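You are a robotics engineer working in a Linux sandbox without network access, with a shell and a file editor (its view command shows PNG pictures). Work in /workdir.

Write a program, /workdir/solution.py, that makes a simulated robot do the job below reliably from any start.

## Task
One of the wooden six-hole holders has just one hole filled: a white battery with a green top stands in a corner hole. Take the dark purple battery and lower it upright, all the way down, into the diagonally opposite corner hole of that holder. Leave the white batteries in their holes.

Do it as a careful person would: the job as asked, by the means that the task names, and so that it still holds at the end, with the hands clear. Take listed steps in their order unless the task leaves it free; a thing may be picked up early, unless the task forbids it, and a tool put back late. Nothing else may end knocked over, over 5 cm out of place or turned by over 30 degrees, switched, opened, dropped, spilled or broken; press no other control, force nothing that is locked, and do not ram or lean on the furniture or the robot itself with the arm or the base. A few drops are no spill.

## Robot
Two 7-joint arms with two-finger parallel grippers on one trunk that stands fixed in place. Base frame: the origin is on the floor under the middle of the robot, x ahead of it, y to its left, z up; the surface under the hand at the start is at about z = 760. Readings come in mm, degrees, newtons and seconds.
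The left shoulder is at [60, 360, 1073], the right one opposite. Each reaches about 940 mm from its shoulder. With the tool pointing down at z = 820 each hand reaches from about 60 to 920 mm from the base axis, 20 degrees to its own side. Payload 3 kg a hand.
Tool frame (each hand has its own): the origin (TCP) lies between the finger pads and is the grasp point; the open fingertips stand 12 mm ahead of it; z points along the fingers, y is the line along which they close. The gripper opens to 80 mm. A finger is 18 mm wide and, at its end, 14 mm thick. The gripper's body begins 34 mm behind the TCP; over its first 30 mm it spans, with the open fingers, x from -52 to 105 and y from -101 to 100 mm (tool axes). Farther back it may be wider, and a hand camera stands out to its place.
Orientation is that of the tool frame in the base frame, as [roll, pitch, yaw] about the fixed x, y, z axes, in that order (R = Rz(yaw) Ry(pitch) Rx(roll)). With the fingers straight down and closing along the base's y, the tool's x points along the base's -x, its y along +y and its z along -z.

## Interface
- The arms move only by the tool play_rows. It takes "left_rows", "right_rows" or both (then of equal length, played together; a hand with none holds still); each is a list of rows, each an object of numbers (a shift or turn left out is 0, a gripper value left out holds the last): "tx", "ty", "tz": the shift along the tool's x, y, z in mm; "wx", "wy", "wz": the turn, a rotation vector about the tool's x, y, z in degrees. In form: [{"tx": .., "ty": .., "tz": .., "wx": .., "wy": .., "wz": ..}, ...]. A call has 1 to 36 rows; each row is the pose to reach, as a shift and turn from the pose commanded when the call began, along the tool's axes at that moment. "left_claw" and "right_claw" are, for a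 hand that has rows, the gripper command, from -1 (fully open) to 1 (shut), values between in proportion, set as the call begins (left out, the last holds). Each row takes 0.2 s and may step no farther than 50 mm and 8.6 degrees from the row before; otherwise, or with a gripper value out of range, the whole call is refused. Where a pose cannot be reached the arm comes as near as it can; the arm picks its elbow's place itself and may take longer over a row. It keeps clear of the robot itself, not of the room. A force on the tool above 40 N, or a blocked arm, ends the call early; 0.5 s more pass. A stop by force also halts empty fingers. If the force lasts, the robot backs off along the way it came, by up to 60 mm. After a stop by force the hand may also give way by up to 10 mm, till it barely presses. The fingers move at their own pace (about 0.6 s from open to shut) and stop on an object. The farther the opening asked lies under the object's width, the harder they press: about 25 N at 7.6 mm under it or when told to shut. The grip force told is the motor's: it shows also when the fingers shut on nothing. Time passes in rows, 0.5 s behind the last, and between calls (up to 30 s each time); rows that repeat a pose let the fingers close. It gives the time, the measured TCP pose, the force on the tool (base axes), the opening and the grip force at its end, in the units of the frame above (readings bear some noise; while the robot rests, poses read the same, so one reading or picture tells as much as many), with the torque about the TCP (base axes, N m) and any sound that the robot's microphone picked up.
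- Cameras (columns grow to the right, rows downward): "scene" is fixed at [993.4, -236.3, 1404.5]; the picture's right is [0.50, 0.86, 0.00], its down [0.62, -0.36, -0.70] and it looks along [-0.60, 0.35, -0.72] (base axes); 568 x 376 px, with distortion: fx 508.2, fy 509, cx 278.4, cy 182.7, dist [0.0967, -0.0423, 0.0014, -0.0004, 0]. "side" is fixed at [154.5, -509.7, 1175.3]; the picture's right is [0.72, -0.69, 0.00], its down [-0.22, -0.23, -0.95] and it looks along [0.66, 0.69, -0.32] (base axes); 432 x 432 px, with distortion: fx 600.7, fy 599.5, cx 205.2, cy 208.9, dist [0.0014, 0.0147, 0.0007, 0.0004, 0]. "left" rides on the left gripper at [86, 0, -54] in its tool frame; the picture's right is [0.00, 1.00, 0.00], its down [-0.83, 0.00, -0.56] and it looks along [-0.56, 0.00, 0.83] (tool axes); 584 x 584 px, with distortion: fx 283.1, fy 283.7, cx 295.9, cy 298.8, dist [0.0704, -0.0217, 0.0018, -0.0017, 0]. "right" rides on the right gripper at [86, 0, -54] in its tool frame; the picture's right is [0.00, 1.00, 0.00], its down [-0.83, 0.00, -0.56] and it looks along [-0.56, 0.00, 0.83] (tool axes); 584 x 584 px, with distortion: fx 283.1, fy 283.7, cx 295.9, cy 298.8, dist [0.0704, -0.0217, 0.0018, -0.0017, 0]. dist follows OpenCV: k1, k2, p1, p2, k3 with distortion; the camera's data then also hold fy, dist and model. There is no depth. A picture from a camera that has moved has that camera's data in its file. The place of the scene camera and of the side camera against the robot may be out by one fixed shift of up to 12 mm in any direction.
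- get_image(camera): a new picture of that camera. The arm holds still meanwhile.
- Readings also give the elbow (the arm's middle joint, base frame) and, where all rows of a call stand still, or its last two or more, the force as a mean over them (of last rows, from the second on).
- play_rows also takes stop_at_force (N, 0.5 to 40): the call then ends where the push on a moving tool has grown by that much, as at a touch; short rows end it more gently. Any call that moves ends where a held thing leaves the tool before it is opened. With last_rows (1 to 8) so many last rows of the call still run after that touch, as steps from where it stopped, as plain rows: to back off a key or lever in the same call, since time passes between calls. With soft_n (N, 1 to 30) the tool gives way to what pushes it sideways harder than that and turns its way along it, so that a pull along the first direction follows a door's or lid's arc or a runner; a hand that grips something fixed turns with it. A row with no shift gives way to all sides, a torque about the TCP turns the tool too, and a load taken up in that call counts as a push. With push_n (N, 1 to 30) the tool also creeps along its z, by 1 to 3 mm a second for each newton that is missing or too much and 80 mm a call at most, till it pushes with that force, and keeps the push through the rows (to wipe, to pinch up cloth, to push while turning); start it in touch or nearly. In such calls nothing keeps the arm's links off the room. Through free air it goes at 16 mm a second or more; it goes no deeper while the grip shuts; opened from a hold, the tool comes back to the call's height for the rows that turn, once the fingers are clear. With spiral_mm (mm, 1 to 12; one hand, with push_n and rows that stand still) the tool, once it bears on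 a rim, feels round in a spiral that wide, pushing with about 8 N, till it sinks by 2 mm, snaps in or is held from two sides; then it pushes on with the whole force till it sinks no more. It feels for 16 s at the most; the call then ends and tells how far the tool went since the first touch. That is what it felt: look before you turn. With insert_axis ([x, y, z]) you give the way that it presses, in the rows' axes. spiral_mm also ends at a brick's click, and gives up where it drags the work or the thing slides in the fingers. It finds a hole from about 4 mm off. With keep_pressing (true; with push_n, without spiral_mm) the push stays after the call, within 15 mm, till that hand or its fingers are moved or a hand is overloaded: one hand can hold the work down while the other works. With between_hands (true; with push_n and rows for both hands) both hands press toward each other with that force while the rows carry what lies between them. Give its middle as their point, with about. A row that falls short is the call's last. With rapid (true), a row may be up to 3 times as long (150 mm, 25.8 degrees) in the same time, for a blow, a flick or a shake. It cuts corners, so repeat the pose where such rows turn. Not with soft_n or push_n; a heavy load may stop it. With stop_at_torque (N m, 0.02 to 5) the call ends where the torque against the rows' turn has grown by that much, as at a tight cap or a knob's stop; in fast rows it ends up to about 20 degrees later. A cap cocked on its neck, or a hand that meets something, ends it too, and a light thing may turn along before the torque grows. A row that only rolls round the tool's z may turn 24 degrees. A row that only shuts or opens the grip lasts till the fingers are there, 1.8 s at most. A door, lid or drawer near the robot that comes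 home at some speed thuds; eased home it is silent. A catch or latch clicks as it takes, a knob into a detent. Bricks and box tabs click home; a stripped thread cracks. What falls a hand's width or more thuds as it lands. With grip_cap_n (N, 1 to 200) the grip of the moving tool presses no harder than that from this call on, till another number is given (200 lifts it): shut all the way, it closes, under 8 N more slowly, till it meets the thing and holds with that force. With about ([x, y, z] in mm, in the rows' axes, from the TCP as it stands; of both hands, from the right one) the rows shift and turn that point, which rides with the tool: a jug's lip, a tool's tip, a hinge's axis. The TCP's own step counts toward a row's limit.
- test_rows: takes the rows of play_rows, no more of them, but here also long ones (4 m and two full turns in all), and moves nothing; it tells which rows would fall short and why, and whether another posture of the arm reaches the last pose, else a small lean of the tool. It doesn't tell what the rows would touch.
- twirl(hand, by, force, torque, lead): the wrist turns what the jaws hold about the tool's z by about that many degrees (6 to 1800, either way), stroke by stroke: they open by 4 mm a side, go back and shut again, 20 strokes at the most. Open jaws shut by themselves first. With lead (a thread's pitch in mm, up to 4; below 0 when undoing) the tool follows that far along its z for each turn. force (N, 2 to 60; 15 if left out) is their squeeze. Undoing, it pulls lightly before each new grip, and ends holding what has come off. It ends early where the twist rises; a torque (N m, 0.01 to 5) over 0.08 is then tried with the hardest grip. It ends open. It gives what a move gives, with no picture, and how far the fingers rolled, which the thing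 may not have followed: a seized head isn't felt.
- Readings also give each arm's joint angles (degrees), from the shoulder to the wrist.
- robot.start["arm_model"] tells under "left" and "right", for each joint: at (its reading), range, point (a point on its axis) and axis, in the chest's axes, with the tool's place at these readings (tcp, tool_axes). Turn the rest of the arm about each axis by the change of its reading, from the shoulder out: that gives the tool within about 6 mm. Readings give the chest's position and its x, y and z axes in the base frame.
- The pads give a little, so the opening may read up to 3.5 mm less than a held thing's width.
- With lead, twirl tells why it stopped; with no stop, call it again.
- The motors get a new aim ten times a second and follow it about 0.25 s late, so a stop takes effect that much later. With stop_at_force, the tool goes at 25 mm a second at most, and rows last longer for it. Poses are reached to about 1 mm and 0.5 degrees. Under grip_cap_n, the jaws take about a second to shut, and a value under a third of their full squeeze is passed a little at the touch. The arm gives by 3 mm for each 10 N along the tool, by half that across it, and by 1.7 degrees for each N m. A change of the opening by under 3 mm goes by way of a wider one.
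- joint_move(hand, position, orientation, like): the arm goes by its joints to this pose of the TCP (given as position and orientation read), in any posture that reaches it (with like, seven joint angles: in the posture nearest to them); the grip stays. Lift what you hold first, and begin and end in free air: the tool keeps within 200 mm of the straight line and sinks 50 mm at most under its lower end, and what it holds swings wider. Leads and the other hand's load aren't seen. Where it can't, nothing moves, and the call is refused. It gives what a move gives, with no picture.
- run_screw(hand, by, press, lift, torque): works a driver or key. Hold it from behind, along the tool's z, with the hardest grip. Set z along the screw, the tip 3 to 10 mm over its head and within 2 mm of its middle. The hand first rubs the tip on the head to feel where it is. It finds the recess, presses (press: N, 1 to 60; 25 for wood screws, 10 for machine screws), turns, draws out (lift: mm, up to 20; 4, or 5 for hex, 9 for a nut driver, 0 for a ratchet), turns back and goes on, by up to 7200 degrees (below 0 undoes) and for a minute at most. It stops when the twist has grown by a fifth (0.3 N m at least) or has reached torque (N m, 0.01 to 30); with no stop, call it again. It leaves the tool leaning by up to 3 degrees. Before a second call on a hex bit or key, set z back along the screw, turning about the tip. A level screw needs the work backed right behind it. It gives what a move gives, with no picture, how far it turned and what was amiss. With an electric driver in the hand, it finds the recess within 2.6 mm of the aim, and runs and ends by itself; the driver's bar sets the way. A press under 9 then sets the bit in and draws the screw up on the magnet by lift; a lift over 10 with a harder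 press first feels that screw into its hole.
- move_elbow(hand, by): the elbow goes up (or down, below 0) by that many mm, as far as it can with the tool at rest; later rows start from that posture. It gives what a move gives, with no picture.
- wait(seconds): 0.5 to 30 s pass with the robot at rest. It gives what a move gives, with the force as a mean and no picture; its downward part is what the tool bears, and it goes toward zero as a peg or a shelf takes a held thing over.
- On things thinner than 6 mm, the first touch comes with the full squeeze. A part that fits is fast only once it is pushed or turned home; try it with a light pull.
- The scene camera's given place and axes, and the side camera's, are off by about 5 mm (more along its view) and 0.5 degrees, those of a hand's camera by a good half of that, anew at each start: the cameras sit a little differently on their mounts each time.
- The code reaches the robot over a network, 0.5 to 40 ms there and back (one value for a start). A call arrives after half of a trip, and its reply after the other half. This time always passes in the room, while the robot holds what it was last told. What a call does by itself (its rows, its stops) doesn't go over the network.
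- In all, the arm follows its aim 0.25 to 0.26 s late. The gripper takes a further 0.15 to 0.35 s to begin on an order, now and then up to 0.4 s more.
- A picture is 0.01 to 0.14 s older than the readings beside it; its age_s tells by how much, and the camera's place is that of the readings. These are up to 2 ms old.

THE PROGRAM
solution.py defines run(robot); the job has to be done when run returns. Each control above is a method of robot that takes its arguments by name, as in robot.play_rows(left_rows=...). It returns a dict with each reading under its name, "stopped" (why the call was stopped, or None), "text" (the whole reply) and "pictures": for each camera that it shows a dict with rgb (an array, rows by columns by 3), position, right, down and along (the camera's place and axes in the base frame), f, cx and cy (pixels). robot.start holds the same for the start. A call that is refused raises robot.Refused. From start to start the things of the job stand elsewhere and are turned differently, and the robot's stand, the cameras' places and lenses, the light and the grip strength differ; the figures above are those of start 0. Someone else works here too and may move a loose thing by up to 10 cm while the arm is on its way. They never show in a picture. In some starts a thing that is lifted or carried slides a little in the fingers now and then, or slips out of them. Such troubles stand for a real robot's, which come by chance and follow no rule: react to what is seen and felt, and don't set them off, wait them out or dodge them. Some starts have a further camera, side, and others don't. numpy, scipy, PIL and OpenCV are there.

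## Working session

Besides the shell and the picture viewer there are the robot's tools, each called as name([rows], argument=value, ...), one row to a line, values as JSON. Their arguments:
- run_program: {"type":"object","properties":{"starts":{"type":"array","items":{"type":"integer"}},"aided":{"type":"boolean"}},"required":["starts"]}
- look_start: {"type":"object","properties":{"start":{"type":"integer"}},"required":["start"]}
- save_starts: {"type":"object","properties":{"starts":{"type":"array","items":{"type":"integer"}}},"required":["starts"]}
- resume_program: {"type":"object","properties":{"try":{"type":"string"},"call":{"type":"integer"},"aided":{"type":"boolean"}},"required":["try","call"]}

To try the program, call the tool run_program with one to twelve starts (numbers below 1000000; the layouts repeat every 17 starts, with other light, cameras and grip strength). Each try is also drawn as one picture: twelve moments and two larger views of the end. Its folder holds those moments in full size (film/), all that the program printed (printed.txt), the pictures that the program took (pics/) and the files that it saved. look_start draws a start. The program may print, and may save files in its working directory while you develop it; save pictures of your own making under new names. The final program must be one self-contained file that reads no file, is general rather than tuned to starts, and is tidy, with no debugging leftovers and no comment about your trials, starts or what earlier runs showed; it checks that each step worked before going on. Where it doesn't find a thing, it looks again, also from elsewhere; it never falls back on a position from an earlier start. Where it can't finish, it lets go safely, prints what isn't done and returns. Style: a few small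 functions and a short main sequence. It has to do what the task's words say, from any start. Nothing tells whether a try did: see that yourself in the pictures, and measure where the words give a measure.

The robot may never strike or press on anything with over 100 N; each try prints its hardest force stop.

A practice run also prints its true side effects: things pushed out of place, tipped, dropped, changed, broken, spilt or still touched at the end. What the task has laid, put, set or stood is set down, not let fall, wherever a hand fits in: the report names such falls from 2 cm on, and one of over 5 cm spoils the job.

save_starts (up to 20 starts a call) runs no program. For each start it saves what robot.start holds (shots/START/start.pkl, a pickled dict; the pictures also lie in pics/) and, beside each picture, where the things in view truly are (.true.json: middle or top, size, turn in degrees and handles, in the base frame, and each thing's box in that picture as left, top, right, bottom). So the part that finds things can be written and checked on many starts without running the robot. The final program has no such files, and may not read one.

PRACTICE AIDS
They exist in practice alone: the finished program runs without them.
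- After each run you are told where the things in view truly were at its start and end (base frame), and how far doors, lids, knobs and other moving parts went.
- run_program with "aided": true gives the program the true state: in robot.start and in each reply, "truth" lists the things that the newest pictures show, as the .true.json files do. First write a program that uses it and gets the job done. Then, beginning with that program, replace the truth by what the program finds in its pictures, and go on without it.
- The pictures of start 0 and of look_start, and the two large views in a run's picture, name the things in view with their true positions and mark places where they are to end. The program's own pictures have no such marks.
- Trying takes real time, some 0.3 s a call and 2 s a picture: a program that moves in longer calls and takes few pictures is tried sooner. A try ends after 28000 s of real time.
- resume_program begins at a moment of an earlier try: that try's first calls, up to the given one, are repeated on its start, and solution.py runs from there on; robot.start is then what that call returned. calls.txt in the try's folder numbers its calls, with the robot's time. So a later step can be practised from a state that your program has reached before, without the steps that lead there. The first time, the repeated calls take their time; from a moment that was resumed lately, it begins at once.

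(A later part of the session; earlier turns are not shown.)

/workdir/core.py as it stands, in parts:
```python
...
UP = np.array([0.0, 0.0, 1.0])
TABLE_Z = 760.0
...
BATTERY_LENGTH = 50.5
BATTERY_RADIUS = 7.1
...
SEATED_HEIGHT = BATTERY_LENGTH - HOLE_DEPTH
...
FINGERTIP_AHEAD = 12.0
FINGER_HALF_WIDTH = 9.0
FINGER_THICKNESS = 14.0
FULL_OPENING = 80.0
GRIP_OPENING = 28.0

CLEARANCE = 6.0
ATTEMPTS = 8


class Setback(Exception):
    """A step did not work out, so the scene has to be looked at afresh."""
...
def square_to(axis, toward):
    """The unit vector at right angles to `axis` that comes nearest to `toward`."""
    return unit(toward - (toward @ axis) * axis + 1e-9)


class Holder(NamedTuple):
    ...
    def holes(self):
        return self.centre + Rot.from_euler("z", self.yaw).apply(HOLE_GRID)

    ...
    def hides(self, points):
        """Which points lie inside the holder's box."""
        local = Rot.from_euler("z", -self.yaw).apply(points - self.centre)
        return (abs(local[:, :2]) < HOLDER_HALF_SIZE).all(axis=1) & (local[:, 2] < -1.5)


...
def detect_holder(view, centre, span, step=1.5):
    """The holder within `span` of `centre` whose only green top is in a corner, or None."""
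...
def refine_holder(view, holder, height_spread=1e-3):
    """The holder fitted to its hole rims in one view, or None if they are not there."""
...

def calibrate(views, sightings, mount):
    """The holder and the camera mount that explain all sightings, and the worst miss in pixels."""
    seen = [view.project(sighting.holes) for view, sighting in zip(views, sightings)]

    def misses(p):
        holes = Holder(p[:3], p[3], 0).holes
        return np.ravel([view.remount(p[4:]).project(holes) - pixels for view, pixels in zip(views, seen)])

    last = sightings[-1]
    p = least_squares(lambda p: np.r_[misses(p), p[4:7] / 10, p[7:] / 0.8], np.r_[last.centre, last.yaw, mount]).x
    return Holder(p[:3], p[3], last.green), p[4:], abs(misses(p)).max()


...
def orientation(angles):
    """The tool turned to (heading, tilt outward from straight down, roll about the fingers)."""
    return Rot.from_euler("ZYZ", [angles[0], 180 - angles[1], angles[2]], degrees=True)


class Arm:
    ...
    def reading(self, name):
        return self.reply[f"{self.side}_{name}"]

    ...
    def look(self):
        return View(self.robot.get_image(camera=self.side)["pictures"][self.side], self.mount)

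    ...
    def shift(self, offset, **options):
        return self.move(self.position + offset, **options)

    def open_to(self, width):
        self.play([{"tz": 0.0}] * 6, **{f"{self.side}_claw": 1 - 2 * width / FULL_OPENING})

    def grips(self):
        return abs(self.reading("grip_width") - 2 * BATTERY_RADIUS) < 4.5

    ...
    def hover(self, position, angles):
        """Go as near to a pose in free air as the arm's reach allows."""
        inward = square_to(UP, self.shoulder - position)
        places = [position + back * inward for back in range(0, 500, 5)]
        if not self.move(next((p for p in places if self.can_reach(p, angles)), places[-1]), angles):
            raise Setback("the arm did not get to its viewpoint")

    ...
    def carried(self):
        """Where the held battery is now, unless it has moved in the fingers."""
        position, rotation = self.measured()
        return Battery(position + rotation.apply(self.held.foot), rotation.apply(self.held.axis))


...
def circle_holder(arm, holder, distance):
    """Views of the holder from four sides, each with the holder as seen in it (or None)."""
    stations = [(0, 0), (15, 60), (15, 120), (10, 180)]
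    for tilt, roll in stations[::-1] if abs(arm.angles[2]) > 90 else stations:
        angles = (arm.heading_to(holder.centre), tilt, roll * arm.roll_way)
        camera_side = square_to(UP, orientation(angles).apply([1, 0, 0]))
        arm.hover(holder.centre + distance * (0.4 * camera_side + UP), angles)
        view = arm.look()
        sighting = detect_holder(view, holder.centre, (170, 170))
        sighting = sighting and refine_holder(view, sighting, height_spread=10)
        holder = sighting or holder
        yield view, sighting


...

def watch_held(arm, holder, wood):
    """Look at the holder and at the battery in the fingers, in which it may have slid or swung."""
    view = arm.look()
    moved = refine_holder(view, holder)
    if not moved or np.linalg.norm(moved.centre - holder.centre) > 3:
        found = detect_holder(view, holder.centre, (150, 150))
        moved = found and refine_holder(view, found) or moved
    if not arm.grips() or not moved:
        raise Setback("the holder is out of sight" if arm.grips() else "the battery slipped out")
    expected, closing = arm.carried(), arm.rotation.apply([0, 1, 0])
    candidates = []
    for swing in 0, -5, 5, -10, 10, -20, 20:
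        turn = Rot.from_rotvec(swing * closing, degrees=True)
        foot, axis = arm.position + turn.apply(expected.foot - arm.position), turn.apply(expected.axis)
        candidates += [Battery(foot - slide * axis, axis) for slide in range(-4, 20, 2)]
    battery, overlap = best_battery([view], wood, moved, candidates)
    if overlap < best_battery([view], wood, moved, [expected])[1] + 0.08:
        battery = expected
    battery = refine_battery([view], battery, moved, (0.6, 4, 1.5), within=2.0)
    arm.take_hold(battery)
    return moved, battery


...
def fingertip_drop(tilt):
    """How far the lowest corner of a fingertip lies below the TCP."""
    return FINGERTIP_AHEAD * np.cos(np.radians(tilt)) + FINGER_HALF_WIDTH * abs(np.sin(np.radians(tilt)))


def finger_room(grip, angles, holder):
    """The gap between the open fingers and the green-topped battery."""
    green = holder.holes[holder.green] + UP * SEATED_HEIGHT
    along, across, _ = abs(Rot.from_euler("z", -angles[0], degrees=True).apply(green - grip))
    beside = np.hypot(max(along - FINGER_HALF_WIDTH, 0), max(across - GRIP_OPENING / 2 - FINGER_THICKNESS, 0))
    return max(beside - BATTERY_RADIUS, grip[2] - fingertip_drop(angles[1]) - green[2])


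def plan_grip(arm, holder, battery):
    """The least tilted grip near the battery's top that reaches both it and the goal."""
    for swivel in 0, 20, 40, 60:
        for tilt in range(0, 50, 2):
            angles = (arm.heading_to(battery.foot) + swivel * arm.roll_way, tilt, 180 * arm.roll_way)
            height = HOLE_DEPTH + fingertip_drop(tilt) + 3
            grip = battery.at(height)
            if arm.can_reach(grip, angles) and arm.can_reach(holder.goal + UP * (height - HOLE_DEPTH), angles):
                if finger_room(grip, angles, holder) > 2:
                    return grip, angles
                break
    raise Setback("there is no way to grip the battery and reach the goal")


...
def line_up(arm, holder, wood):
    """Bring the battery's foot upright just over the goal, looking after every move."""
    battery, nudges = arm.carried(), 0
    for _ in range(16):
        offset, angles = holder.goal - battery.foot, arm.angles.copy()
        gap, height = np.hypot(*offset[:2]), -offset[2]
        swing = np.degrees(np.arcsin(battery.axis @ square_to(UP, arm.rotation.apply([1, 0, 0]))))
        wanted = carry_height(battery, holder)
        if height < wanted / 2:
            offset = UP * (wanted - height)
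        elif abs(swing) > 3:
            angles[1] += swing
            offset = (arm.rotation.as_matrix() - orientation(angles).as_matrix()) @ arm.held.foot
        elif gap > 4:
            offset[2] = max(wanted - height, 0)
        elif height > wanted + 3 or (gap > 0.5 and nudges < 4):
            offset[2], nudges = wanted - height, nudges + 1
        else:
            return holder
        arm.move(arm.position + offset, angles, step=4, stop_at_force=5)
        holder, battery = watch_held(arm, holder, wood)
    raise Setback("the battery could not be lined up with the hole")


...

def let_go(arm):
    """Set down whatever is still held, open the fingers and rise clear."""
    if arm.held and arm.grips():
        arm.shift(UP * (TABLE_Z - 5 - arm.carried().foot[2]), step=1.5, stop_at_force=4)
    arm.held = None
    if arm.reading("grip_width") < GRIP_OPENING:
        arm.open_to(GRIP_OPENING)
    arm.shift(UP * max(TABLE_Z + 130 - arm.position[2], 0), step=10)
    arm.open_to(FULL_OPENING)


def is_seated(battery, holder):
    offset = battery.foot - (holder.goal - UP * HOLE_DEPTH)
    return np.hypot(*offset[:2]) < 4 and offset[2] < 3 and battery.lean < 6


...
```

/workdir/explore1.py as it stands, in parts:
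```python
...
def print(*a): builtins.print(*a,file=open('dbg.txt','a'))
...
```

```bash
cd /workdir && python - <<'EOF'
s=open('core.py').read()
def rep(a,b,n=1):
    global s
    assert s.count(a)==n,(a,s.count(a))
    s=s.replace(a,b)
rep('''CLEARANCE = 6.0
''','''CLEARANCE = 6.0
LEAST_HOLD = 10.0
''')
rep('''    stations = [(0, 0), (15, 60), (15, 120), (10, 180)]''','''    stations = [(0, 0), (25, 60), (25, 120), (10, 180)]''')
rep('''        camera_side = square_to(UP, orientation(angles).apply([1, 0, 0]))
        arm.hover(holder.centre + distance * (0.4 * camera_side + UP), angles)
''','''        camera_side, _, fingers = orientation(angles).as_matrix().T
        arm.hover(holder.centre + distance * (0.4 * square_to(UP, camera_side) + fingers / fingers[2]), angles)
''')
rep('''def watch_held(arm, holder, wood):
    """Look at the holder and at the battery in the fingers, in which it may have slid or swung."""
    view = arm.look()
    moved = refine_holder(view, holder)
    if not moved or np.linalg.norm(moved.centre - holder.centre) > 3:
        found = detect_holder(view, holder.centre, (150, 150))
        moved = found and refine_holder(view, found) or moved
    if not''','''def watch_held(arm, holder, wood):
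    """Look at the holder and at the battery in the fingers, in which it may have slid or swung."""
    view = arm.look()
    moved = track_holder(view, holder)
    if not''')
rep('''def calibrate(views''','''def track_holder(view, holder):
    """The holder where it is now, for it is loose and may have been moved; None if out of sight."""
    fitted = refine_holder(view, holder)
    if fitted and np.linalg.norm(fitted.centre - holder.centre) < 3:
        return fitted
    found = detect_holder(view, holder.centre, (150, 150))
    return found and refine_holder(view, found) or fitted


def calibrate(views''')
a=s.index('def finger_room'); b=s.index('def plan_grip')
s=s[:a]+'''def fingers_fit(grip, angles, holder):
    """Whether the open fingers keep clear of the holder and of the green-topped battery."""
    across = GRIP_OPENING / 2 + np.linspace(-1, FINGER_THICKNESS + 2, 4)
    corners = [[x * FINGER_HALF_WIDTH, side * y, z * FINGERTIP_AHEAD]
               for x in (-1, 0, 1) for side in (-1, 1) for y in across for z in (0, 1)]
    points = grip + orientation(angles).apply(corners) - 3 * UP
    dx, dy, dz = (points - holder.holes[holder.green]).T
    return not np.any(holder.hides(points) | (np.hypot(dx, dy) < BATTERY_RADIUS + 3) & (dz < SEATED_HEIGHT))


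'''+s[b:]
rep("if finger_room(grip, angles, holder) > 2:","if fingers_fit(grip, angles, holder):")
rep('''        gap, height = np.hypot(*offset[:2]), -offset[2]
''','''        gap, height = np.hypot(*offset[:2]), -offset[2]
        if gap < 2 and height < -3:
            return holder
        if BATTERY_LENGTH + arm.held.foot @ arm.held.axis + fingertip_drop(angles[1]) < LEAST_HOLD:
            raise Setback("the battery has slid down to the fingertips")
''')
a=s.index('def let_go'); b=s.index('def is_seated')
s=s[:a]+'''def set_down(arm, holder):
    """Stand the held battery on the holder's bare wood, or straight below if it is elsewhere."""
    holder, foot = track_holder(arm.look(), holder), arm.carried().foot
    if holder and np.linalg.norm(foot - holder.centre) < 65 and foot[2] > holder.centre[2] - 3:
        arm.shift(UP * max(holder.centre[2] + CLEARANCE / 2 - foot[2], 0), step=4)
        arm.shift((holder.landing - foot) * [1, 1, 0], step=4, stop_at_force=5)
    arm.shift(UP * (TABLE_Z - 5 - arm.carried().foot[2]), step=1.5, stop_at_force=4)


def let_go(arm, holder):
    """Set down whatever is still held, open the fingers and rise clear."""
    if arm.held and arm.grips():
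        set_down(arm, holder)
    arm.held = None
    if arm.reading("grip_width") < GRIP_OPENING:
        arm.open_to(GRIP_OPENING)
    arm.shift(UP * max(TABLE_Z + 130 - arm.position[2], 0), step=10)
    arm.open_to(FULL_OPENING)


'''+s[b:]
rep("        let_go(arm)\n","        let_go(arm, holder)\n")
open('core.py','w').write(s)
EOF
cat core.py dbg.py > solution.py; python -c "import solution"
cat > brief.py <<'EOF'
import sys,re,glob,pickle,numpy as np
for d in sorted(sum([glob.glob(f'runs/{a}*') for a in sys.argv[1:]],[])):
    L=open(d+'/dbg.txt').read().splitlines()
    zs=[re.search(r'goal\[(.*?)\]',l)[1].split()[2] for l in L if l.startswith('survey (')]
    miss=[l.split()[-1][:-1] for l in L if l.startswith('calibrate')]
    iou=[L[i-1].split()[-1][:-1] for i,l in enumerate(L) if l.startswith('locate_battery')]
    slides=[];touch=0;last='';n=0
    for l in L:
        if l.startswith('  mv'): last=l
        if l.startswith('watch_held (H'):
            b=np.array(re.search(r'B\(\[(.*?)\]',l)[1].split(),float); t=np.array(re.search(r'\[(.*?)\]',last)[1].split(','),float)
            slides.append(t[2]-b[2]); touch+='stopped' in last
    print(d[5:],'z',*zs,'| miss',*miss,'| iou',*iou,'| looks',len(slides),'touch',touch,'| hold %.1f..%.1f'%(min(slides),max(slides)) if slides else '',*[l[l.find('SETBACK'):] for l in L if 'SETBACK' in l])
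EOF
python brief.py 008
```

```text
008_start10 z 790.23 791.27 | miss 0.52 0.34 | iou 0.72 0.65 | looks 3 touch 0 | hold 42.8..43.1
008_start14 z 788.64 790.25 | miss 0.48 0.16 | iou 0.70 0.59 | looks 2 touch 0 | hold 44.9..46.7
008_start16 z 790.28 791.07 | miss 0.18 0.28 | iou 0.55 0.57 | looks 3 touch 0 | hold 41.1..41.4
008_start2 z 791.03 790.6 | miss 0.22 0.36 | iou 0.64 0.52 | looks 5 touch 1 | hold 40.8..41.6
008_start3 z 789.74 791.72 | miss 0.32 0.23 | iou 0.71 0.63 | looks 12 touch 2 | hold 42.5..43.5
008_start4 z 789.79 790.74 | miss 0.23 0.19 | iou 0.60 0.55 | looks 2 touch 0 | hold 42.3..42.4
008_start6 z 789.15 792.76 | miss 0.42 0.54 | iou 0.71 0.66 | looks 6 touch 0 | hold 43.1..43.9
008_start7 z 790.55 788.64 | miss 0.30 0.28 | iou 0.74 0.69 | looks 6 touch 0 | hold 42.5..42.9
```

run_program(starts=[8,9,11,12,13,15,18,20,21,22,23,24], aided=true)

```text
start 8: the program ran to its end; ended at 63 s after 40 calls; force stops 0; side effects: none; picture: runs/009_start8/film.png
truly, at the start (base frame, mm): alkaline battery middle [688.0, 37.0, 816.0], turned -90.0 degrees; wooden battery holder front right hole top [672.0, 25.0, 763.0], turned -90.0 degrees; tester button middle [511.0, 345.0, 781.0], slid to -0.0 (shut 0.0, open 2.0); tester first spring contact middle [501.0, 385.0, 787.0], slid to -0.0 (shut 0.0, open 4.0); first label left end middle [567.0, 248.0, 760.0], turned to -0.0 degrees (shut -150.0, open 150.0); paper label middle [567.0, 226.0, 760.0], turned -90.0 degrees; battery tester middle [515.0, 365.0, 777.0], turned -90.0 degrees; first label right end middle [567.0, 203.0, 760.0], turned to -0.0 degrees (shut -150.0, open 150.0); second label left end middle [524.0, 132.0, 760.0], turned to -0.0 degrees (shut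 -150.0, open 150.0); torch head middle [490.0, -250.0, 821.0], turned -90.0 degrees; paper label middle [524.0, 110.0, 760.0], turned -90.0 degrees; second label right end middle [524.0, 87.0, 760.0], turned to -0.0 degrees (shut -150.0, open 150.0); zinc carbon battery middle [495.0, 458.0, 770.0], turned 90.0 degrees; charger start button middle [594.0, 455.0, 787.0], slid to -0.0 (shut 0.0, open 2.0); fourth label right end middle [527.0, -151.0, 760.0], turned to -0.0 degrees (shut -150.0, open 150.0); paper label middle [527.0, -128.0, 760.0], turned -90.0 degrees
truly, at the end (base frame, mm): alkaline battery middle [671.0, 25.0, 788.0], turned -90.0 degrees; wooden battery holder front right hole top [672.0, 25.0, 763.0], turned -90.0 degrees; torch head middle [490.0, -250.0, 821.0], turned -90.0 degrees; rechargeable battery middle [490.0, -360.0, 788.0], turned 80.0 degrees; rechargeable battery middle [490.0, -390.0, 788.0], turned 150.0 degrees; rechargeable battery middle [490.0, -330.0, 788.0], turned 10.0 degrees; tester button middle [511.0, 345.0, 781.0], slid to -0.0 (shut 0.0, open 2.0); battery tester middle [515.0, 365.0, 777.0], turned -90.0 degrees; rechargeables rack middle [505.0, -360.0, 775.0], turned -90.0 degrees; torch button middle [478.0, -250.0, 786.0], slid to -0.0 (shut 0.0, open 2.0); pocket torch middle [490.0, -250.0, 785.0], turned -90.0 degrees; charger start button middle [594.0, 455.0, 787.0], slid to -0.0 (shut 0.0, open 2.0); small wooden box middle [495.0, 480.0, 776.0], turned -90.0 degrees; zinc carbon battery middle [495.0, 480.0, 770.0], turned -90.0 degrees; zinc carbon battery middle [495.0, 502.0, 770.0], turned -90.0 degrees; motor switch middle [655.0, -434.0, 795.0], turned to -0.0 degrees (shut 0.0, open 34.0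)
truly, parts that move: tester button slides from 0 (shut) to 2 (open) mm: -0 at the start, -0 to -0 on the way, -0 at the end; tester first spring contact slides from 0 (shut) to 4 (open) mm: -0 at the start, -0 to -0 on the way, -0 at the end; first label left end turns from -150 (shut) to 150 (open) degrees: -0 at the start, -0 to -0 on the way, -0 at the end; first label right end turns from -150 (shut) to 150 (open) degrees: -0 at the start, -0 to -0 on the way, -0 at the end; second label left end turns from -150 (shut) to 150 (open) degrees: -0 at the start, -0 to -0 on the way, -0 at the end; second label right end turns from -150 (shut) to 150 (open) degrees: -0 at the start, -0 to -0 on the way, -0 at the end; charger start button slides from 0 (shut) to 2 (open) mm: -0 at the start, -0 to -0 on the way, -0 at the end; fourth label right end turns from -150 (shut) to 150 (open) degrees: -0 at the start, -0 to -0 on the way, -0 at the end
Done: the purple battery is seated in the corner opposite the green-topped one.

start 9: the program ran to its end; ended at 67 s after 44 calls; force stops 0; side effects: none; picture: runs/009_start9/film.png
truly, at the start (base frame, mm): alkaline battery middle [728.0, 166.0, 816.0], turned -90.0 degrees; wooden battery holder front right hole top [712.0, 154.0, 763.0], turned -90.0 degrees; tester first spring contact middle [501.0, 335.0, 787.0], slid to -0.0 (shut 0.0, open 4.0); tester button middle [511.0, 295.0, 781.0], slid to -0.0 (shut 0.0, open 2.0); battery tester middle [515.0, 315.0, 777.0], turned -90.0 degrees; charger start button middle [594.0, 405.0, 787.0], slid to -0.0 (shut 0.0, open 2.0); charger fourth spring contact middle [628.0, 405.0, 793.0], slid to -0.0 (shut 0.0, open 4.0); charger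 third spring contact middle [628.0, 435.0, 793.0], slid to -0.0 (shut 0.0, open 4.0); third label left end middle [524.0, -38.0, 760.0], turned to -0.0 degrees (shut -150.0, open 150.0); zinc carbon battery middle [495.0, 408.0, 770.0], turned 90.0 degrees; paper label middle [524.0, -60.0, 760.0], turned -90.0 degrees; third label right end middle [524.0, -83.0, 760.0], turned to -0.0 degrees (shut -150.0, open 150.0); long wooden template middle [546.0, 0.0, 761.0], turned -90.0 degrees; small wooden box middle [495.0, 430.0, 776.0], turned -90.0 degrees; zinc carbon battery middle [495.0, 430.0, 770.0], turned -90.0 degrees; second label right end middle [524.0, 38.0, 760.0], turned to -0.0 degrees (shut -150.0, open 150.0)
truly, at the end (base frame, mm): alkaline battery middle [712.0, 154.0, 788.0], turned -90.0 degrees; wooden battery holder front right hole top [712.0, 154.0, 763.0], turned -90.0 degrees; torch head middle [490.0, -300.0, 821.0], turned -90.0 degrees; tester first spring contact middle [501.0, 335.0, 787.0], slid to -0.0 (shut 0.0, open 4.0); rechargeable battery middle [490.0, -380.0, 788.0], turned 10.0 degrees; rechargeable battery middle [490.0, -410.0, 788.0], turned 80.0 degrees; torch button middle [478.0, -300.0, 786.0], slid to -0.0 (shut 0.0, open 2.0); rechargeable battery middle [490.0, -440.0, 788.0], turned 150.0 degrees; tester button middle [511.0, 295.0, 781.0], slid to -0.0 (shut 0.0, open 2.0); pocket torch middle [490.0, -300.0, 785.0], turned -90.0 degrees; battery tester middle [515.0, 315.0, 777.0], turned -90.0 degrees; rechargeables rack middle [505.0, -410.0, 775.0], turned -90.0 degrees; small wooden box middle [495.0, 430.0, 776.0], turned -90.0 degrees; zinc carbon battery middle [495.0, 430.0, 770.0], turned -90.0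 degrees; recycling tub lid middle [510.0, 560.0, 841.0], turned -90.0 degrees; charger start button middle [594.0, 405.0, 787.0], slid to -0.0 (shut 0.0, open 2.0)
truly, parts that move: tester first spring contact slides from 0 (shut) to 4 (open) mm: -0 at the start, -0 to -0 on the way, -0 at the end; tester button slides from 0 (shut) to 2 (open) mm: -0 at the start, -0 to -0 on the way, -0 at the end; charger start button slides from 0 (shut) to 2 (open) mm: -0 at the start, -0 to -0 on the way, -0 at the end; charger fourth spring contact slides from 0 (shut) to 4 (open) mm: -0 at the start, -0 to -0 on the way, -0 at the end; charger third spring contact slides from 0 (shut) to 4 (open) mm: -0 at the start, -0 to -0 on the way, -0 at the end; third label left end turns from -150 (shut) to 150 (open) degrees: -0 at the start, -0 to -0 on the way, -0 at the end; third label right end turns from -150 (shut) to 150 (open) degrees: -0 at the start, -0 to -0 on the way, -0 at the end; second label right end turns from -150 (shut) to 150 (open) degrees: -0 at the start, -0 to -0 on the way, -0 at the end
Done: the purple battery is seated in the corner opposite the green-topped one.

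start 11: the program ran to its end; ended at 67 s after 43 calls; force stops 0; side effects: none; picture: runs/009_start11/film.png
truly, at the start (base frame, mm): alkaline battery middle [728.0, 122.0, 816.0], turned -90.0 degrees; wooden battery holder front right hole top [712.0, 110.0, 763.0], turned -90.0 degrees; tester first spring contact middle [501.0, 335.0, 787.0], slid to -0.0 (shut 0.0, open 4.0); tester button middle [511.0, 295.0, 781.0], slid to -0.0 (shut 0.0, open 2.0); battery tester middle [515.0, 315.0, 777.0], turned -90.0 degrees; charger start button middle [594.0, 405.0, 787.0], slid to -0.0 (shut 0.0, open 2.0); zinc carbon battery middle [495.0, 408.0, 770.0], turned 90.0 degrees; small wooden box middle [495.0, 430.0, 776.0], turned -90.0 degrees; zinc carbon battery middle [495.0, 430.0, 770.0], turned -90.0 degrees; charger fourth spring contact middle [628.0, 405.0, 793.0], slid to -0.0 (shut 0.0, open 4.0); zinc carbon battery middle [495.0, 452.0, 770.0], turned -90.0 degrees; charger third spring contact middle [628.0, 435.0, 793.0], slid to -0.0 (shut 0.0, open 4.0); charger second spring contact middle [628.0, 465.0, 793.0], slid to -0.0 (shut 0.0, open 4.0); recycling tub lid middle [510.0, 560.0, 841.0], turned -90.0 degrees; battery charger middle [630.0, 450.0, 780.0], turned -90.0 degrees; charger first spring contact middle [628.0, 495.0, 793.0], slid to -0.0 (shut 0.0, open 4.0)
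truly, at the end (base frame, mm): alkaline battery middle [711.0, 110.0, 788.0], turned -90.0 degrees; wooden battery holder front right hole top [711.0, 110.0, 763.0], turned -91.0 degrees; torch head middle [490.0, -300.0, 821.0], turned -90.0 degrees; rechargeable battery middle [490.0, -380.0, 788.0], turned 10.0 degrees; tester first spring contact middle [501.0, 335.0, 787.0], slid to -0.0 (shut 0.0, open 4.0); rechargeable battery middle [490.0, -410.0, 788.0], turned 80.0 degrees; torch button middle [478.0, -300.0, 786.0], slid to -0.0 (shut 0.0, open 2.0); rechargeable battery middle [490.0, -440.0, 788.0], turned 150.0 degrees; tester button middle [511.0, 295.0, 781.0], slid to -0.0 (shut 0.0, open 2.0); pocket torch middle [490.0, -300.0, 785.0], turned -90.0 degrees; rechargeables rack middle [505.0, -410.0, 775.0], turned -90.0 degrees; battery tester middle [515.0, 315.0, 777.0], turned -90.0 degrees; small wooden box middle [495.0, 430.0, 776.0], turned -90.0 degrees; zinc carbon battery middle [495.0, 430.0, 770.0], turned -90.0 degrees; recycling tub lid middle [510.0, 560.0, 841.0], turned -90.0 degrees; zinc carbon battery middle [495.0, 452.0, 770.0], turned -90.0 degrees
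truly, parts that move: tester first spring contact slides from 0 (shut) to 4 (open) mm: -0 at the start, -0 to -0 on the way, -0 at the end; tester button slides from 0 (shut) to 2 (open) mm: -0 at the start, -0 to -0 on the way, -0 at the end; charger start button slides from 0 (shut) to 2 (open) mm: -0 at the start, -0 to -0 on the way, -0 at the end; charger fourth spring contact slides from 0 (shut) to 4 (open) mm: -0 at the start, -0 to -0 on the way, -0 at the end; charger third spring contact slides from 0 (shut) to 4 (open) mm: -0 at the start, -0 to -0 on the way, -0 at the end; charger second spring contact slides from 0 (shut) to 4 (open) mm: -0 at the start, -0 to -0 on the way, -0 at the end; charger first spring contact slides from 0 (shut) to 4 (open) mm: -0 at the start, -0 to -0 on the way, -0 at the end; first label left end turns from -150 (shut) to 150 (open) degrees: -0 at the start, -0 to -0 on the way, -0 at the end
Done: the purple battery is seated in the corner opposite the green-topped one.

start 12: the program ran to its end; ended at 80 s after 60 calls; force stops 0; side effects: none; picture: runs/009_start12/film.png
truly, at the start (base frame, mm): alkaline battery middle [813.0, -63.0, 816.0], turned -90.0 degrees; wooden battery holder front right hole top [797.0, -75.0, 763.0], turned -90.0 degrees; first label left end middle [567.0, 148.0, 760.0], turned to -0.0 degrees (shut -150.0, open 150.0); paper label middle [567.0, 126.0, 760.0], turned -90.0 degrees; first label right end middle [567.0, 104.0, 760.0], turned to -0.0 degrees (shut -150.0, open 150.0); tester button middle [511.0, 245.0, 781.0], slid to -0.0 (shut 0.0, open 2.0); torch head middle [490.0, -350.0, 821.0], turned -90.0 degrees; battery tester middle [515.0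, 265.0, 777.0], turned -90.0 degrees; second label left end middle [524.0, 32.0, 760.0], turned to -0.0 degrees (shut -150.0, open 150.0); charger fourth spring contact middle [628.0, 355.0, 793.0], slid to -0.0 (shut 0.0, open 4.0); charger start button middle [594.0, 355.0, 787.0], slid to -0.0 (shut 0.0, open 2.0); paper label middle [524.0, 10.0, 760.0], turned -90.0 degrees; second label right end middle [524.0, -12.0, 760.0], turned to -0.0 degrees (shut -150.0, open 150.0); charger third spring contact middle [628.0, 385.0, 793.0], slid to -0.0 (shut 0.0, open 4.0); rechargeable battery middle [827.0, -15.0, 788.0], turned -90.0 degrees; pocket torch middle [490.0, -350.0, 785.0], turned -90.0 degrees
truly, at the end (base frame, mm): alkaline battery middle [797.0, -75.0, 788.0], turned -90.0 degrees; wooden battery holder front right hole top [797.0, -74.0, 763.0], turned -90.0 degrees; torch head middle [490.0, -350.0, 821.0], turned -90.0 degrees; recycling tub lid middle [510.0, 510.0, 841.0], turned -90.0 degrees; torch button middle [478.0, -350.0, 786.0], slid to -0.0 (shut 0.0, open 2.0); pocket torch middle [490.0, -350.0, 785.0], turned -90.0 degrees; rechargeable battery middle [490.0, -430.0, 788.0], turned 10.0 degrees; rechargeable battery middle [490.0, -460.0, 788.0], turned 80.0 degrees; small wooden box middle [495.0, 380.0, 776.0], turned -90.0 degrees; zinc carbon battery middle [495.0, 358.0, 770.0], turned 90.0 degrees; zinc carbon battery middle [495.0, 380.0, 770.0], turned -90.0 degrees; zinc carbon battery middle [495.0, 402.0, 770.0], turned -90.0 degrees; charger start button middle [594.0, 355.0, 787.0], slid to -0.0 (shut 0.0, open 2.0); rechargeable battery middle [490.0, -490.0, 788.0], turned 150.0 degrees; rechargeables rack middle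 [505.0, -460.0, 775.0], turned -90.0 degrees; tester button middle [511.0, 245.0, 781.0], slid to -0.0 (shut 0.0, open 2.0)
truly, parts that move: first label left end turns from -150 (shut) to 150 (open) degrees: -0 at the start, -0 to -0 on the way, -0 at the end; first label right end turns from -150 (shut) to 150 (open) degrees: -0 at the start, -0 to -0 on the way, -0 at the end; tester button slides from 0 (shut) to 2 (open) mm: -0 at the start, -0 to -0 on the way, -0 at the end; second label left end turns from -150 (shut) to 150 (open) degrees: -0 at the start, -0 to -0 on the way, -0 at the end; charger fourth spring contact slides from 0 (shut) to 4 (open) mm: -0 at the start, -0 to -0 on the way, -0 at the end; charger start button slides from 0 (shut) to 2 (open) mm: -0 at the start, -0 to -0 on the way, -0 at the end; second label right end turns from -150 (shut) to 150 (open) degrees: -0 at the start, -0 to -0 on the way, -0 at the end; charger third spring contact slides from 0 (shut) to 4 (open) mm: -0 at the start, -0 to -0 on the way, -0 at the end
Done: the purple battery is seated in the corner opposite the green-topped one.

start 13: the program ran to its end; ended at 61 s after 36 calls; force stops 0; side effects: none; picture: runs/009_start13/film.png
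truly, at the start (base frame, mm): alkaline battery middle [778.0, 62.0, 816.0], turned -90.0 degrees; wooden battery holder front right hole top [762.0, 50.0, 763.0], turned -90.0 degrees; tester button middle [561.0, 295.0, 781.0], slid to -0.0 (shut 0.0, open 2.0); tester first spring contact middle [551.0, 335.0, 787.0], slid to -0.0 (shut 0.0, open 4.0); battery tester middle [565.0, 315.0, 777.0], turned -90.0 degrees; first label left end middle [617.0, 198.0, 760.0], turned to -0.0 degrees (shut -150.0, open 150.0); paper label middle [617.0, 176.0, 760.0], turned -90.0 degrees; first label right end middle [617.0, 154.0, 760.0], turned to -0.0 degrees (shut -150.0, open 150.0); second label left end middle [574.0, 82.0, 760.0], turned to -0.0 degrees (shut -150.0, open 150.0); paper label middle [574.0, 60.0, 760.0], turned -90.0 degrees; torch head middle [540.0, -300.0, 821.0], turned -90.0 degrees; second label right end middle [574.0, 38.0, 760.0], turned to -0.0 degrees (shut -150.0, open 150.0); zinc carbon battery middle [545.0, 408.0, 770.0], turned 90.0 degrees; fourth label left end middle [577.0, -156.0, 760.0], turned to -0.0 degrees (shut -150.0, open 150.0); paper label middle [577.0, -178.0, 760.0], turned -90.0 degrees; fourth label right end middle [577.0, -201.0, 760.0], turned to -0.0 degrees (shut -150.0, open 150.0)
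truly, at the end (base frame, mm): alkaline battery middle [761.0, 50.0, 788.0], turned -90.0 degrees; wooden battery holder front right hole top [761.0, 50.0, 763.0], turned -91.0 degrees; torch head middle [540.0, -300.0, 821.0], turned -90.0 degrees; rechargeable battery middle [540.0, -380.0, 788.0], turned 10.0 degrees; tester first spring contact middle [551.0, 335.0, 787.0], slid to -0.0 (shut 0.0, open 4.0); rechargeable battery middle [540.0, -410.0, 788.0], turned 80.0 degrees; torch button middle [528.0, -300.0, 786.0], slid to -0.0 (shut 0.0, open 2.0); rechargeable battery middle [540.0, -440.0, 788.0], turned 150.0 degrees; pocket torch middle [540.0, -300.0, 785.0], turned -90.0 degrees; tester button middle [561.0, 295.0, 781.0], slid to -0.0 (shut 0.0, open 2.0); rechargeables rack middle [555.0, -410.0, 775.0], turned -90.0 degrees; battery tester middle [565.0, 315.0, 777.0], turned -90.0 degrees; small wooden box middle [545.0, 430.0, 776.0], turned -90.0 degrees; recycling tub lid middle [560.0, 560.0, 841.0], turned -90.0 degrees; charger start button middle [644.0, 405.0, 787.0], slid to -0.0 (shut 0.0, open 2.0); battery recycling tub middle [560.0, 560.0, 801.0], turned -90.0 degrees
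truly, parts that move: tester button slides from 0 (shut) to 2 (open) mm: -0 at the start, -0 to -0 on the way, -0 at the end; tester first spring contact slides from 0 (shut) to 4 (open) mm: -0 at the start, -0 to -0 on the way, -0 at the end; first label left end turns from -150 (shut) to 150 (open) degrees: -0 at the start, -0 to -0 on the way, -0 at the end; first label right end turns from -150 (shut) to 150 (open) degrees: -0 at the start, -0 to -0 on the way, -0 at the end; second label left end turns from -150 (shut) to 150 (open) degrees: -0 at the start, -0 to -0 on the way, -0 at the end; second label right end turns from -150 (shut) to 150 (open) degrees: -0 at the start, -0 to -0 on the way, -0 at the end; fourth label left end turns from -150 (shut) to 150 (open) degrees: -0 at the start, -0 to -0 on the way, -0 at the end; fourth label right end turns from -150 (shut) to 150 (open) degrees: -0 at the start, -0 to -0 on the way, -0 at the end
Done: the purple battery is seated in the corner opposite the green-topped one.

start 15: the program ran to its end; ended at 62 s after 40 calls; force stops 0; side effects: none; picture: runs/009_start15/film.png
truly, at the start (base frame, mm): alkaline battery middle [728.0, 90.0, 816.0], turned -90.0 degrees; wooden battery holder front right hole top [712.0, 78.0, 763.0], turned -90.0 degrees; torch head middle [490.0, -300.0, 821.0], turned -90.0 degrees; tester button middle [511.0, 295.0, 781.0], slid to -0.0 (shut 0.0, open 2.0); paper label middle [527.0, -178.0, 760.0], turned -90.0 degrees; fourth label right end middle [527.0, -201.0, 760.0], turned to -0.0 degrees (shut -150.0, open 150.0); fourth label left end middle [527.0, -156.0, 760.0], turned to -0.0 degrees (shut -150.0, open 150.0); tester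 first spring contact middle [501.0, 335.0, 787.0], slid to -0.0 (shut 0.0, open 4.0); battery tester middle [515.0, 315.0, 777.0], turned -90.0 degrees; square wooden frame middle [724.0, -173.0, 761.0], turned -90.0 degrees; first label left end middle [567.0, 198.0, 760.0], turned to -0.0 degrees (shut -150.0, open 150.0); third label right end middle [524.0, -83.0, 760.0], turned to -0.0 degrees (shut -150.0, open 150.0); paper label middle [567.0, 176.0, 760.0], turned -90.0 degrees; pocket torch middle [490.0, -300.0, 785.0], turned -90.0 degrees; torch button middle [478.0, -300.0, 786.0], slid to -0.0 (shut 0.0, open 2.0); paper label middle [524.0, -60.0, 760.0], turned -90.0 degrees
truly, at the end (base frame, mm): alkaline battery middle [712.0, 79.0, 788.0], turned -85.0 degrees; wooden battery holder front right hole top [712.0, 78.0, 763.0], turned -90.0 degrees; torch head middle [490.0, -300.0, 821.0], turned -90.0 degrees; rechargeable battery middle [490.0, -380.0, 788.0], turned 10.0 degrees; tester first spring contact middle [501.0, 335.0, 787.0], slid to -0.0 (shut 0.0, open 4.0); rechargeable battery middle [490.0, -410.0, 788.0], turned 80.0 degrees; torch button middle [478.0, -300.0, 786.0], slid to -0.0 (shut 0.0, open 2.0); rechargeable battery middle [490.0, -440.0, 788.0], turned 150.0 degrees; pocket torch middle [490.0, -300.0, 785.0], turned -90.0 degrees; tester button middle [511.0, 295.0, 781.0], slid to -0.0 (shut 0.0, open 2.0); rechargeables rack middle [505.0, -410.0, 775.0], turned -90.0 degrees; battery tester middle [515.0, 315.0, 777.0], turned -90.0 degrees; zinc carbon battery middle [495.0, 408.0, 770.0], turned 90.0 degrees; small wooden box middle [495.0, 430.0, 776.0], turned -90.0 degrees; recycling tub lid middle [510.0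, 560.0, 841.0], turned -90.0 degrees; zinc carbon battery middle [495.0, 430.0, 770.0], turned -90.0 degrees
truly, parts that move: tester button slides from 0 (shut) to 2 (open) mm: -0 at the start, -0 to -0 on the way, -0 at the end; fourth label right end turns from -150 (shut) to 150 (open) degrees: -0 at the start, -0 to -0 on the way, -0 at the end; fourth label left end turns from -150 (shut) to 150 (open) degrees: -0 at the start, -0 to -0 on the way, -0 at the end; tester first spring contact slides from 0 (shut) to 4 (open) mm: -0 at the start, -0 to -0 on the way, -0 at the end; first label left end turns from -150 (shut) to 150 (open) degrees: -0 at the start, -0 to -0 on the way, -0 at the end; third label right end turns from -150 (shut) to 150 (open) degrees: -0 at the start, -0 to -0 on the way, -0 at the end; torch button slides from 0 (shut) to 2 (open) mm: -0 at the start, -0 to -0 on the way, -0 at the end; first label right end turns from -150 (shut) to 150 (open) degrees: -0 at the start, -0 to -0 on the way, -0 at the end
Done: the purple battery is seated in the corner opposite the green-topped one.

start 18: the program ran to its end; ended at 63 s after 38 calls; force stops 0; side effects: none; picture: runs/009_start18/film.png
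truly, at the start (base frame, mm): alkaline battery middle [840.0, -13.0, 816.0], turned -90.0 degrees; wooden battery holder front right hole top [824.0, -25.0, 763.0], turned -90.0 degrees; torch head middle [490.0, -300.0, 821.0], turned -90.0 degrees; paper label middle [567.0, 176.0, 760.0], turned -90.0 degrees; first label left end middle [567.0, 198.0, 760.0], turned to -0.0 degrees (shut -150.0, open 150.0); first label right end middle [567.0, 154.0, 760.0], turned to -0.0 degrees (shut -150.0, open 150.0); tester button middle [511.0, 295.0, 781.0], slid to -0.0 (shut 0.0, open 2.0); torch button middle [478.0, -300.0, 786.0], slid to -0.0 (shut 0.0, open 2.0); second label left end middle [524.0, 82.0, 760.0], turned to -0.0 degrees (shut -150.0, open 150.0); pocket torch middle [490.0, -300.0, 785.0], turned -90.0 degrees; battery tester middle [515.0, 315.0, 777.0], turned -90.0 degrees; paper label middle [524.0, 60.0, 760.0], turned -90.0 degrees; tester first spring contact middle [501.0, 335.0, 787.0], slid to -0.0 (shut 0.0, open 4.0); rechargeable battery middle [490.0, -380.0, 788.0], turned 10.0 degrees; second label right end middle [524.0, 38.0, 760.0], turned to -0.0 degrees (shut -150.0, open 150.0); fourth label right end middle [527.0, -201.0, 760.0], turned to -0.0 degrees (shut -150.0, open 150.0)
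truly, at the end (base frame, mm): alkaline battery middle [824.0, -25.0, 788.0], turned -90.0 degrees; wooden battery holder front right hole top [824.0, -25.0, 763.0], turned -90.0 degrees; torch head middle [490.0, -300.0, 821.0], turned -90.0 degrees; rechargeable battery middle [490.0, -380.0, 788.0], turned 10.0 degrees; tester first spring contact middle [501.0, 335.0, 787.0], slid to -0.0 (shut 0.0, open 4.0); rechargeable battery middle [490.0, -410.0, 788.0], turned 80.0 degrees; torch button middle [478.0, -300.0, 786.0], slid to -0.0 (shut 0.0, open 2.0); rechargeable battery middle [490.0, -440.0, 788.0], turned 150.0 degrees; pocket torch middle [490.0, -300.0, 785.0], turned -90.0 degrees; tester button middle [511.0, 295.0, 781.0], slid to -0.0 (shut 0.0, open 2.0); rechargeables rack middle [505.0, -410.0, 775.0], turned -90.0 degrees; battery tester middle [515.0, 315.0, 777.0], turned -90.0 degrees; zinc carbon battery middle [495.0, 408.0, 770.0], turned 90.0 degrees; small wooden box middle [495.0, 430.0, 776.0], turned -90.0 degrees; recycling tub lid middle [510.0, 560.0, 841.0], turned -90.0 degrees; zinc carbon battery middle [495.0, 430.0, 770.0], turned -90.0 degrees
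truly, parts that move: first label left end turns from -150 (shut) to 150 (open) degrees: -0 at the start, -0 to -0 on the way, -0 at the end; first label right end turns from -150 (shut) to 150 (open) degrees: -0 at the start, -0 to -0 on the way, -0 at the end; tester button slides from 0 (shut) to 2 (open) mm: -0 at the start, -0 to -0 on the way, -0 at the end; torch button slides from 0 (shut) to 2 (open) mm: -0 at the start, -0 to -0 on the way, -0 at the end; second label left end turns from -150 (shut) to 150 (open) degrees: -0 at the start, -0 to -0 on the way, -0 at the end; tester first spring contact slides from 0 (shut) to 4 (open) mm: -0 at the start, -0 to -0 on the way, -0 at the end; second label right end turns from -150 (shut) to 150 (open) degrees: -0 at the start, -0 to -0 on the way, -0 at the end; fourth label right end turns from -150 (shut) to 150 (open) degrees: -0 at the start, -0 to -0 on the way, -0 at the end
Done: the purple battery is seated in the corner opposite the green-topped one.

start 20: the program ran to its end; ended at 89 s after 53 calls; force stops 0; side effects: none; picture: runs/009_start20/film.png
truly, at the start (base frame, mm): alkaline battery middle [728.0, -58.0, 816.0], turned -90.0 degrees; wooden battery holder front right hole top [712.0, -70.0, 763.0], turned -90.0 degrees; torch head middle [490.0, -300.0, 821.0], turned -90.0 degrees; torch button middle [478.0, -300.0, 786.0], slid to -0.0 (shut 0.0, open 2.0); pocket torch middle [490.0, -300.0, 785.0], turned -90.0 degrees; fourth label right end middle [527.0, -201.0, 760.0], turned to -0.0 degrees (shut -150.0, open 150.0); rechargeable battery middle [490.0, -380.0, 788.0], turned 10.0 degrees; paper label middle [527.0, -178.0, 760.0], turned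 -90.0 degrees; fourth label left end middle [527.0, -156.0, 760.0], turned to -0.0 degrees (shut -150.0, open 150.0); rechargeable battery middle [490.0, -410.0, 788.0], turned 80.0 degrees; rechargeables rack middle [505.0, -410.0, 775.0], turned -90.0 degrees; rechargeable battery middle [490.0, -440.0, 788.0], turned 150.0 degrees; third label right end middle [524.0, -83.0, 760.0], turned to -0.0 degrees (shut -150.0, open 150.0); tester button middle [511.0, 295.0, 781.0], slid to -0.0 (shut 0.0, open 2.0); motor rig first spring contact middle [654.0, -392.0, 775.0], slid to -0.0 (shut 0.0, open 4.0); tester first spring contact middle [501.0, 335.0, 787.0], slid to -0.0 (shut 0.0, open 4.0)
truly, at the end (base frame, mm): alkaline battery middle [712.0, -70.0, 788.0], turned -90.0 degrees; wooden battery holder front right hole top [712.0, -70.0, 763.0], turned -90.0 degrees; torch head middle [490.0, -300.0, 821.0], turned -90.0 degrees; rechargeable battery middle [490.0, -380.0, 788.0], turned 10.0 degrees; tester first spring contact middle [501.0, 335.0, 787.0], slid to -0.0 (shut 0.0, open 4.0); rechargeable battery middle [490.0, -410.0, 788.0], turned 80.0 degrees; torch button middle [478.0, -300.0, 786.0], slid to -0.0 (shut 0.0, open 2.0); rechargeable battery middle [490.0, -440.0, 788.0], turned 150.0 degrees; pocket torch middle [490.0, -300.0, 785.0], turned -90.0 degrees; tester button middle [511.0, 295.0, 781.0], slid to -0.0 (shut 0.0, open 2.0); rechargeables rack middle [505.0, -410.0, 775.0], turned -90.0 degrees; battery tester middle [515.0, 315.0, 777.0], turned -90.0 degrees; zinc carbon battery middle [495.0, 408.0, 770.0], turned 90.0 degrees; small wooden box middle [495.0, 430.0, 776.0], turned -90.0 degrees; zinc carbon battery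 middle [495.0, 430.0, 770.0], turned -90.0 degrees; recycling tub lid middle [510.0, 560.0, 841.0], turned -90.0 degrees
truly, parts that move: torch button slides from 0 (shut) to 2 (open) mm: -0 at the start, -0 to -0 on the way, -0 at the end; fourth label right end turns from -150 (shut) to 150 (open) degrees: -0 at the start, -0 to -0 on the way, -0 at the end; fourth label left end turns from -150 (shut) to 150 (open) degrees: -0 at the start, -0 to -0 on the way, -0 at the end; third label right end turns from -150 (shut) to 150 (open) degrees: -0 at the start, -0 to -0 on the way, -0 at the end; tester button slides from 0 (shut) to 2 (open) mm: -0 at the start, -0 to -0 on the way, -0 at the end; motor rig first spring contact slides from 0 (shut) to 4 (open) mm: -0 at the start, -0 to -0 on the way, -0 at the end; tester first spring contact slides from 0 (shut) to 4 (open) mm: -0 at the start, -0 to -0 on the way, -0 at the end; third label left end turns from -150 (shut) to 150 (open) degrees: -0 at the start, -0 to -0 on the way, -0 at the end
Setback: the battery is not between the fingers.
Done: the purple battery is seated in the corner opposite the green-topped one.

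start 21: the program ran to its end; ended at 96 s after 60 calls; force stops 0; side effects: none; picture: runs/009_start21/film.png
truly, at the start (base frame, mm): alkaline battery middle [689.0, 37.0, 816.0], turned -90.0 degrees; wooden battery holder front right hole top [673.0, 25.0, 763.0], turned -90.0 degrees; torch head middle [490.0, -250.0, 821.0], turned -90.0 degrees; pocket torch middle [490.0, -250.0, 785.0], turned -90.0 degrees; motor rig first spring contact middle [654.0, -342.0, 775.0], slid to -0.0 (shut 0.0, open 4.0); fourth label right end middle [527.0, -151.0, 760.0], turned to -0.0 degrees (shut -150.0, open 150.0); rechargeable battery middle [490.0, -330.0, 788.0], turned 10.0 degrees; paper label middle [527.0, -128.0, 760.0], turned -90.0 degrees; fourth label left end middle [527.0, -106.0, 760.0], turned to -0.0 degrees (shut -150.0, open 150.0); paper label middle [567.0, 226.0, 760.0], turned -90.0 degrees; first label right end middle [567.0, 203.0, 760.0], turned to -0.0 degrees (shut -150.0, open 150.0); first label left end middle [567.0, 248.0, 760.0], turned to -0.0 degrees (shut -150.0, open 150.0); rechargeable battery middle [490.0, -360.0, 788.0], turned 80.0 degrees; square wooden frame middle [724.0, -123.0, 761.0], turned -90.0 degrees; tester button middle [511.0, 345.0, 781.0], slid to -0.0 (shut 0.0, open 2.0); rechargeables rack middle [505.0, -360.0, 775.0], turned -90.0 degrees
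truly, at the end (base frame, mm): alkaline battery middle [674.0, 25.0, 788.0], turned -90.0 degrees; wooden battery holder front right hole top [673.0, 25.0, 763.0], turned -90.0 degrees; torch head middle [490.0, -250.0, 821.0], turned -90.0 degrees; rechargeable battery middle [490.0, -360.0, 788.0], turned 80.0 degrees; rechargeable battery middle [490.0, -330.0, 788.0], turned 10.0 degrees; rechargeable battery middle [490.0, -390.0, 788.0], turned 150.0 degrees; tester first spring contact middle [501.0, 385.0, 787.0], slid to -0.0 (shut 0.0, open 4.0); tester button middle [511.0, 345.0, 781.0], slid to -0.0 (shut 0.0, open 2.0); rechargeables rack middle [505.0, -360.0, 775.0], turned -90.0 degrees; battery tester middle [515.0, 365.0, 777.0], turned -90.0 degrees; torch button middle [478.0, -250.0, 786.0], slid to -0.0 (shut 0.0, open 2.0); pocket torch middle [490.0, -250.0, 785.0], turned -90.0 degrees; zinc carbon battery middle [495.0, 458.0, 770.0], turned 90.0 degrees; charger start button middle [594.0, 455.0, 787.0], slid to -0.0 (shut 0.0, open 2.0); small wooden box middle [495.0, 480.0, 776.0], turned -90.0 degrees; zinc carbon battery middle [495.0, 480.0, 770.0], turned -90.0 degrees
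truly, parts that move: motor rig first spring contact slides from 0 (shut) to 4 (open) mm: -0 at the start, -0 to -0 on the way, -0 at the end; fourth label right end turns from -150 (shut) to 150 (open) degrees: -0 at the start, -0 to -0 on the way, -0 at the end; fourth label left end turns from -150 (shut) to 150 (open) degrees: -0 at the start, -0 to -0 on the way, -0 at the end; first label right end turns from -150 (shut) to 150 (open) degrees: -0 at the start, -0 to -0 on the way, -0 at the end; first label left end turns from -150 (shut) to 150 (open) degrees: -0 at the start, -0 to -0 on the way, -0 at the end; tester button slides from 0 (shut) to 2 (open) mm: -0 at the start, -0 to -0 on the way, -0 at the end; second label left end turns from -150 (shut) to 150 (open) degrees: -0 at the start, -0 to -0 on the way, -0 at the end; tester first spring contact slides from 0 (shut) to 4 (open) mm: -0 at the start, -0 to -0 on the way, -0 at the end
Setback: the battery is not between the fingers.
Done: the purple battery is seated in the corner opposite the green-topped one.

start 22: the program ran to its end; ended at 62 s after 36 calls; force stops 0; side effects: none; picture: runs/009_start22/film.png
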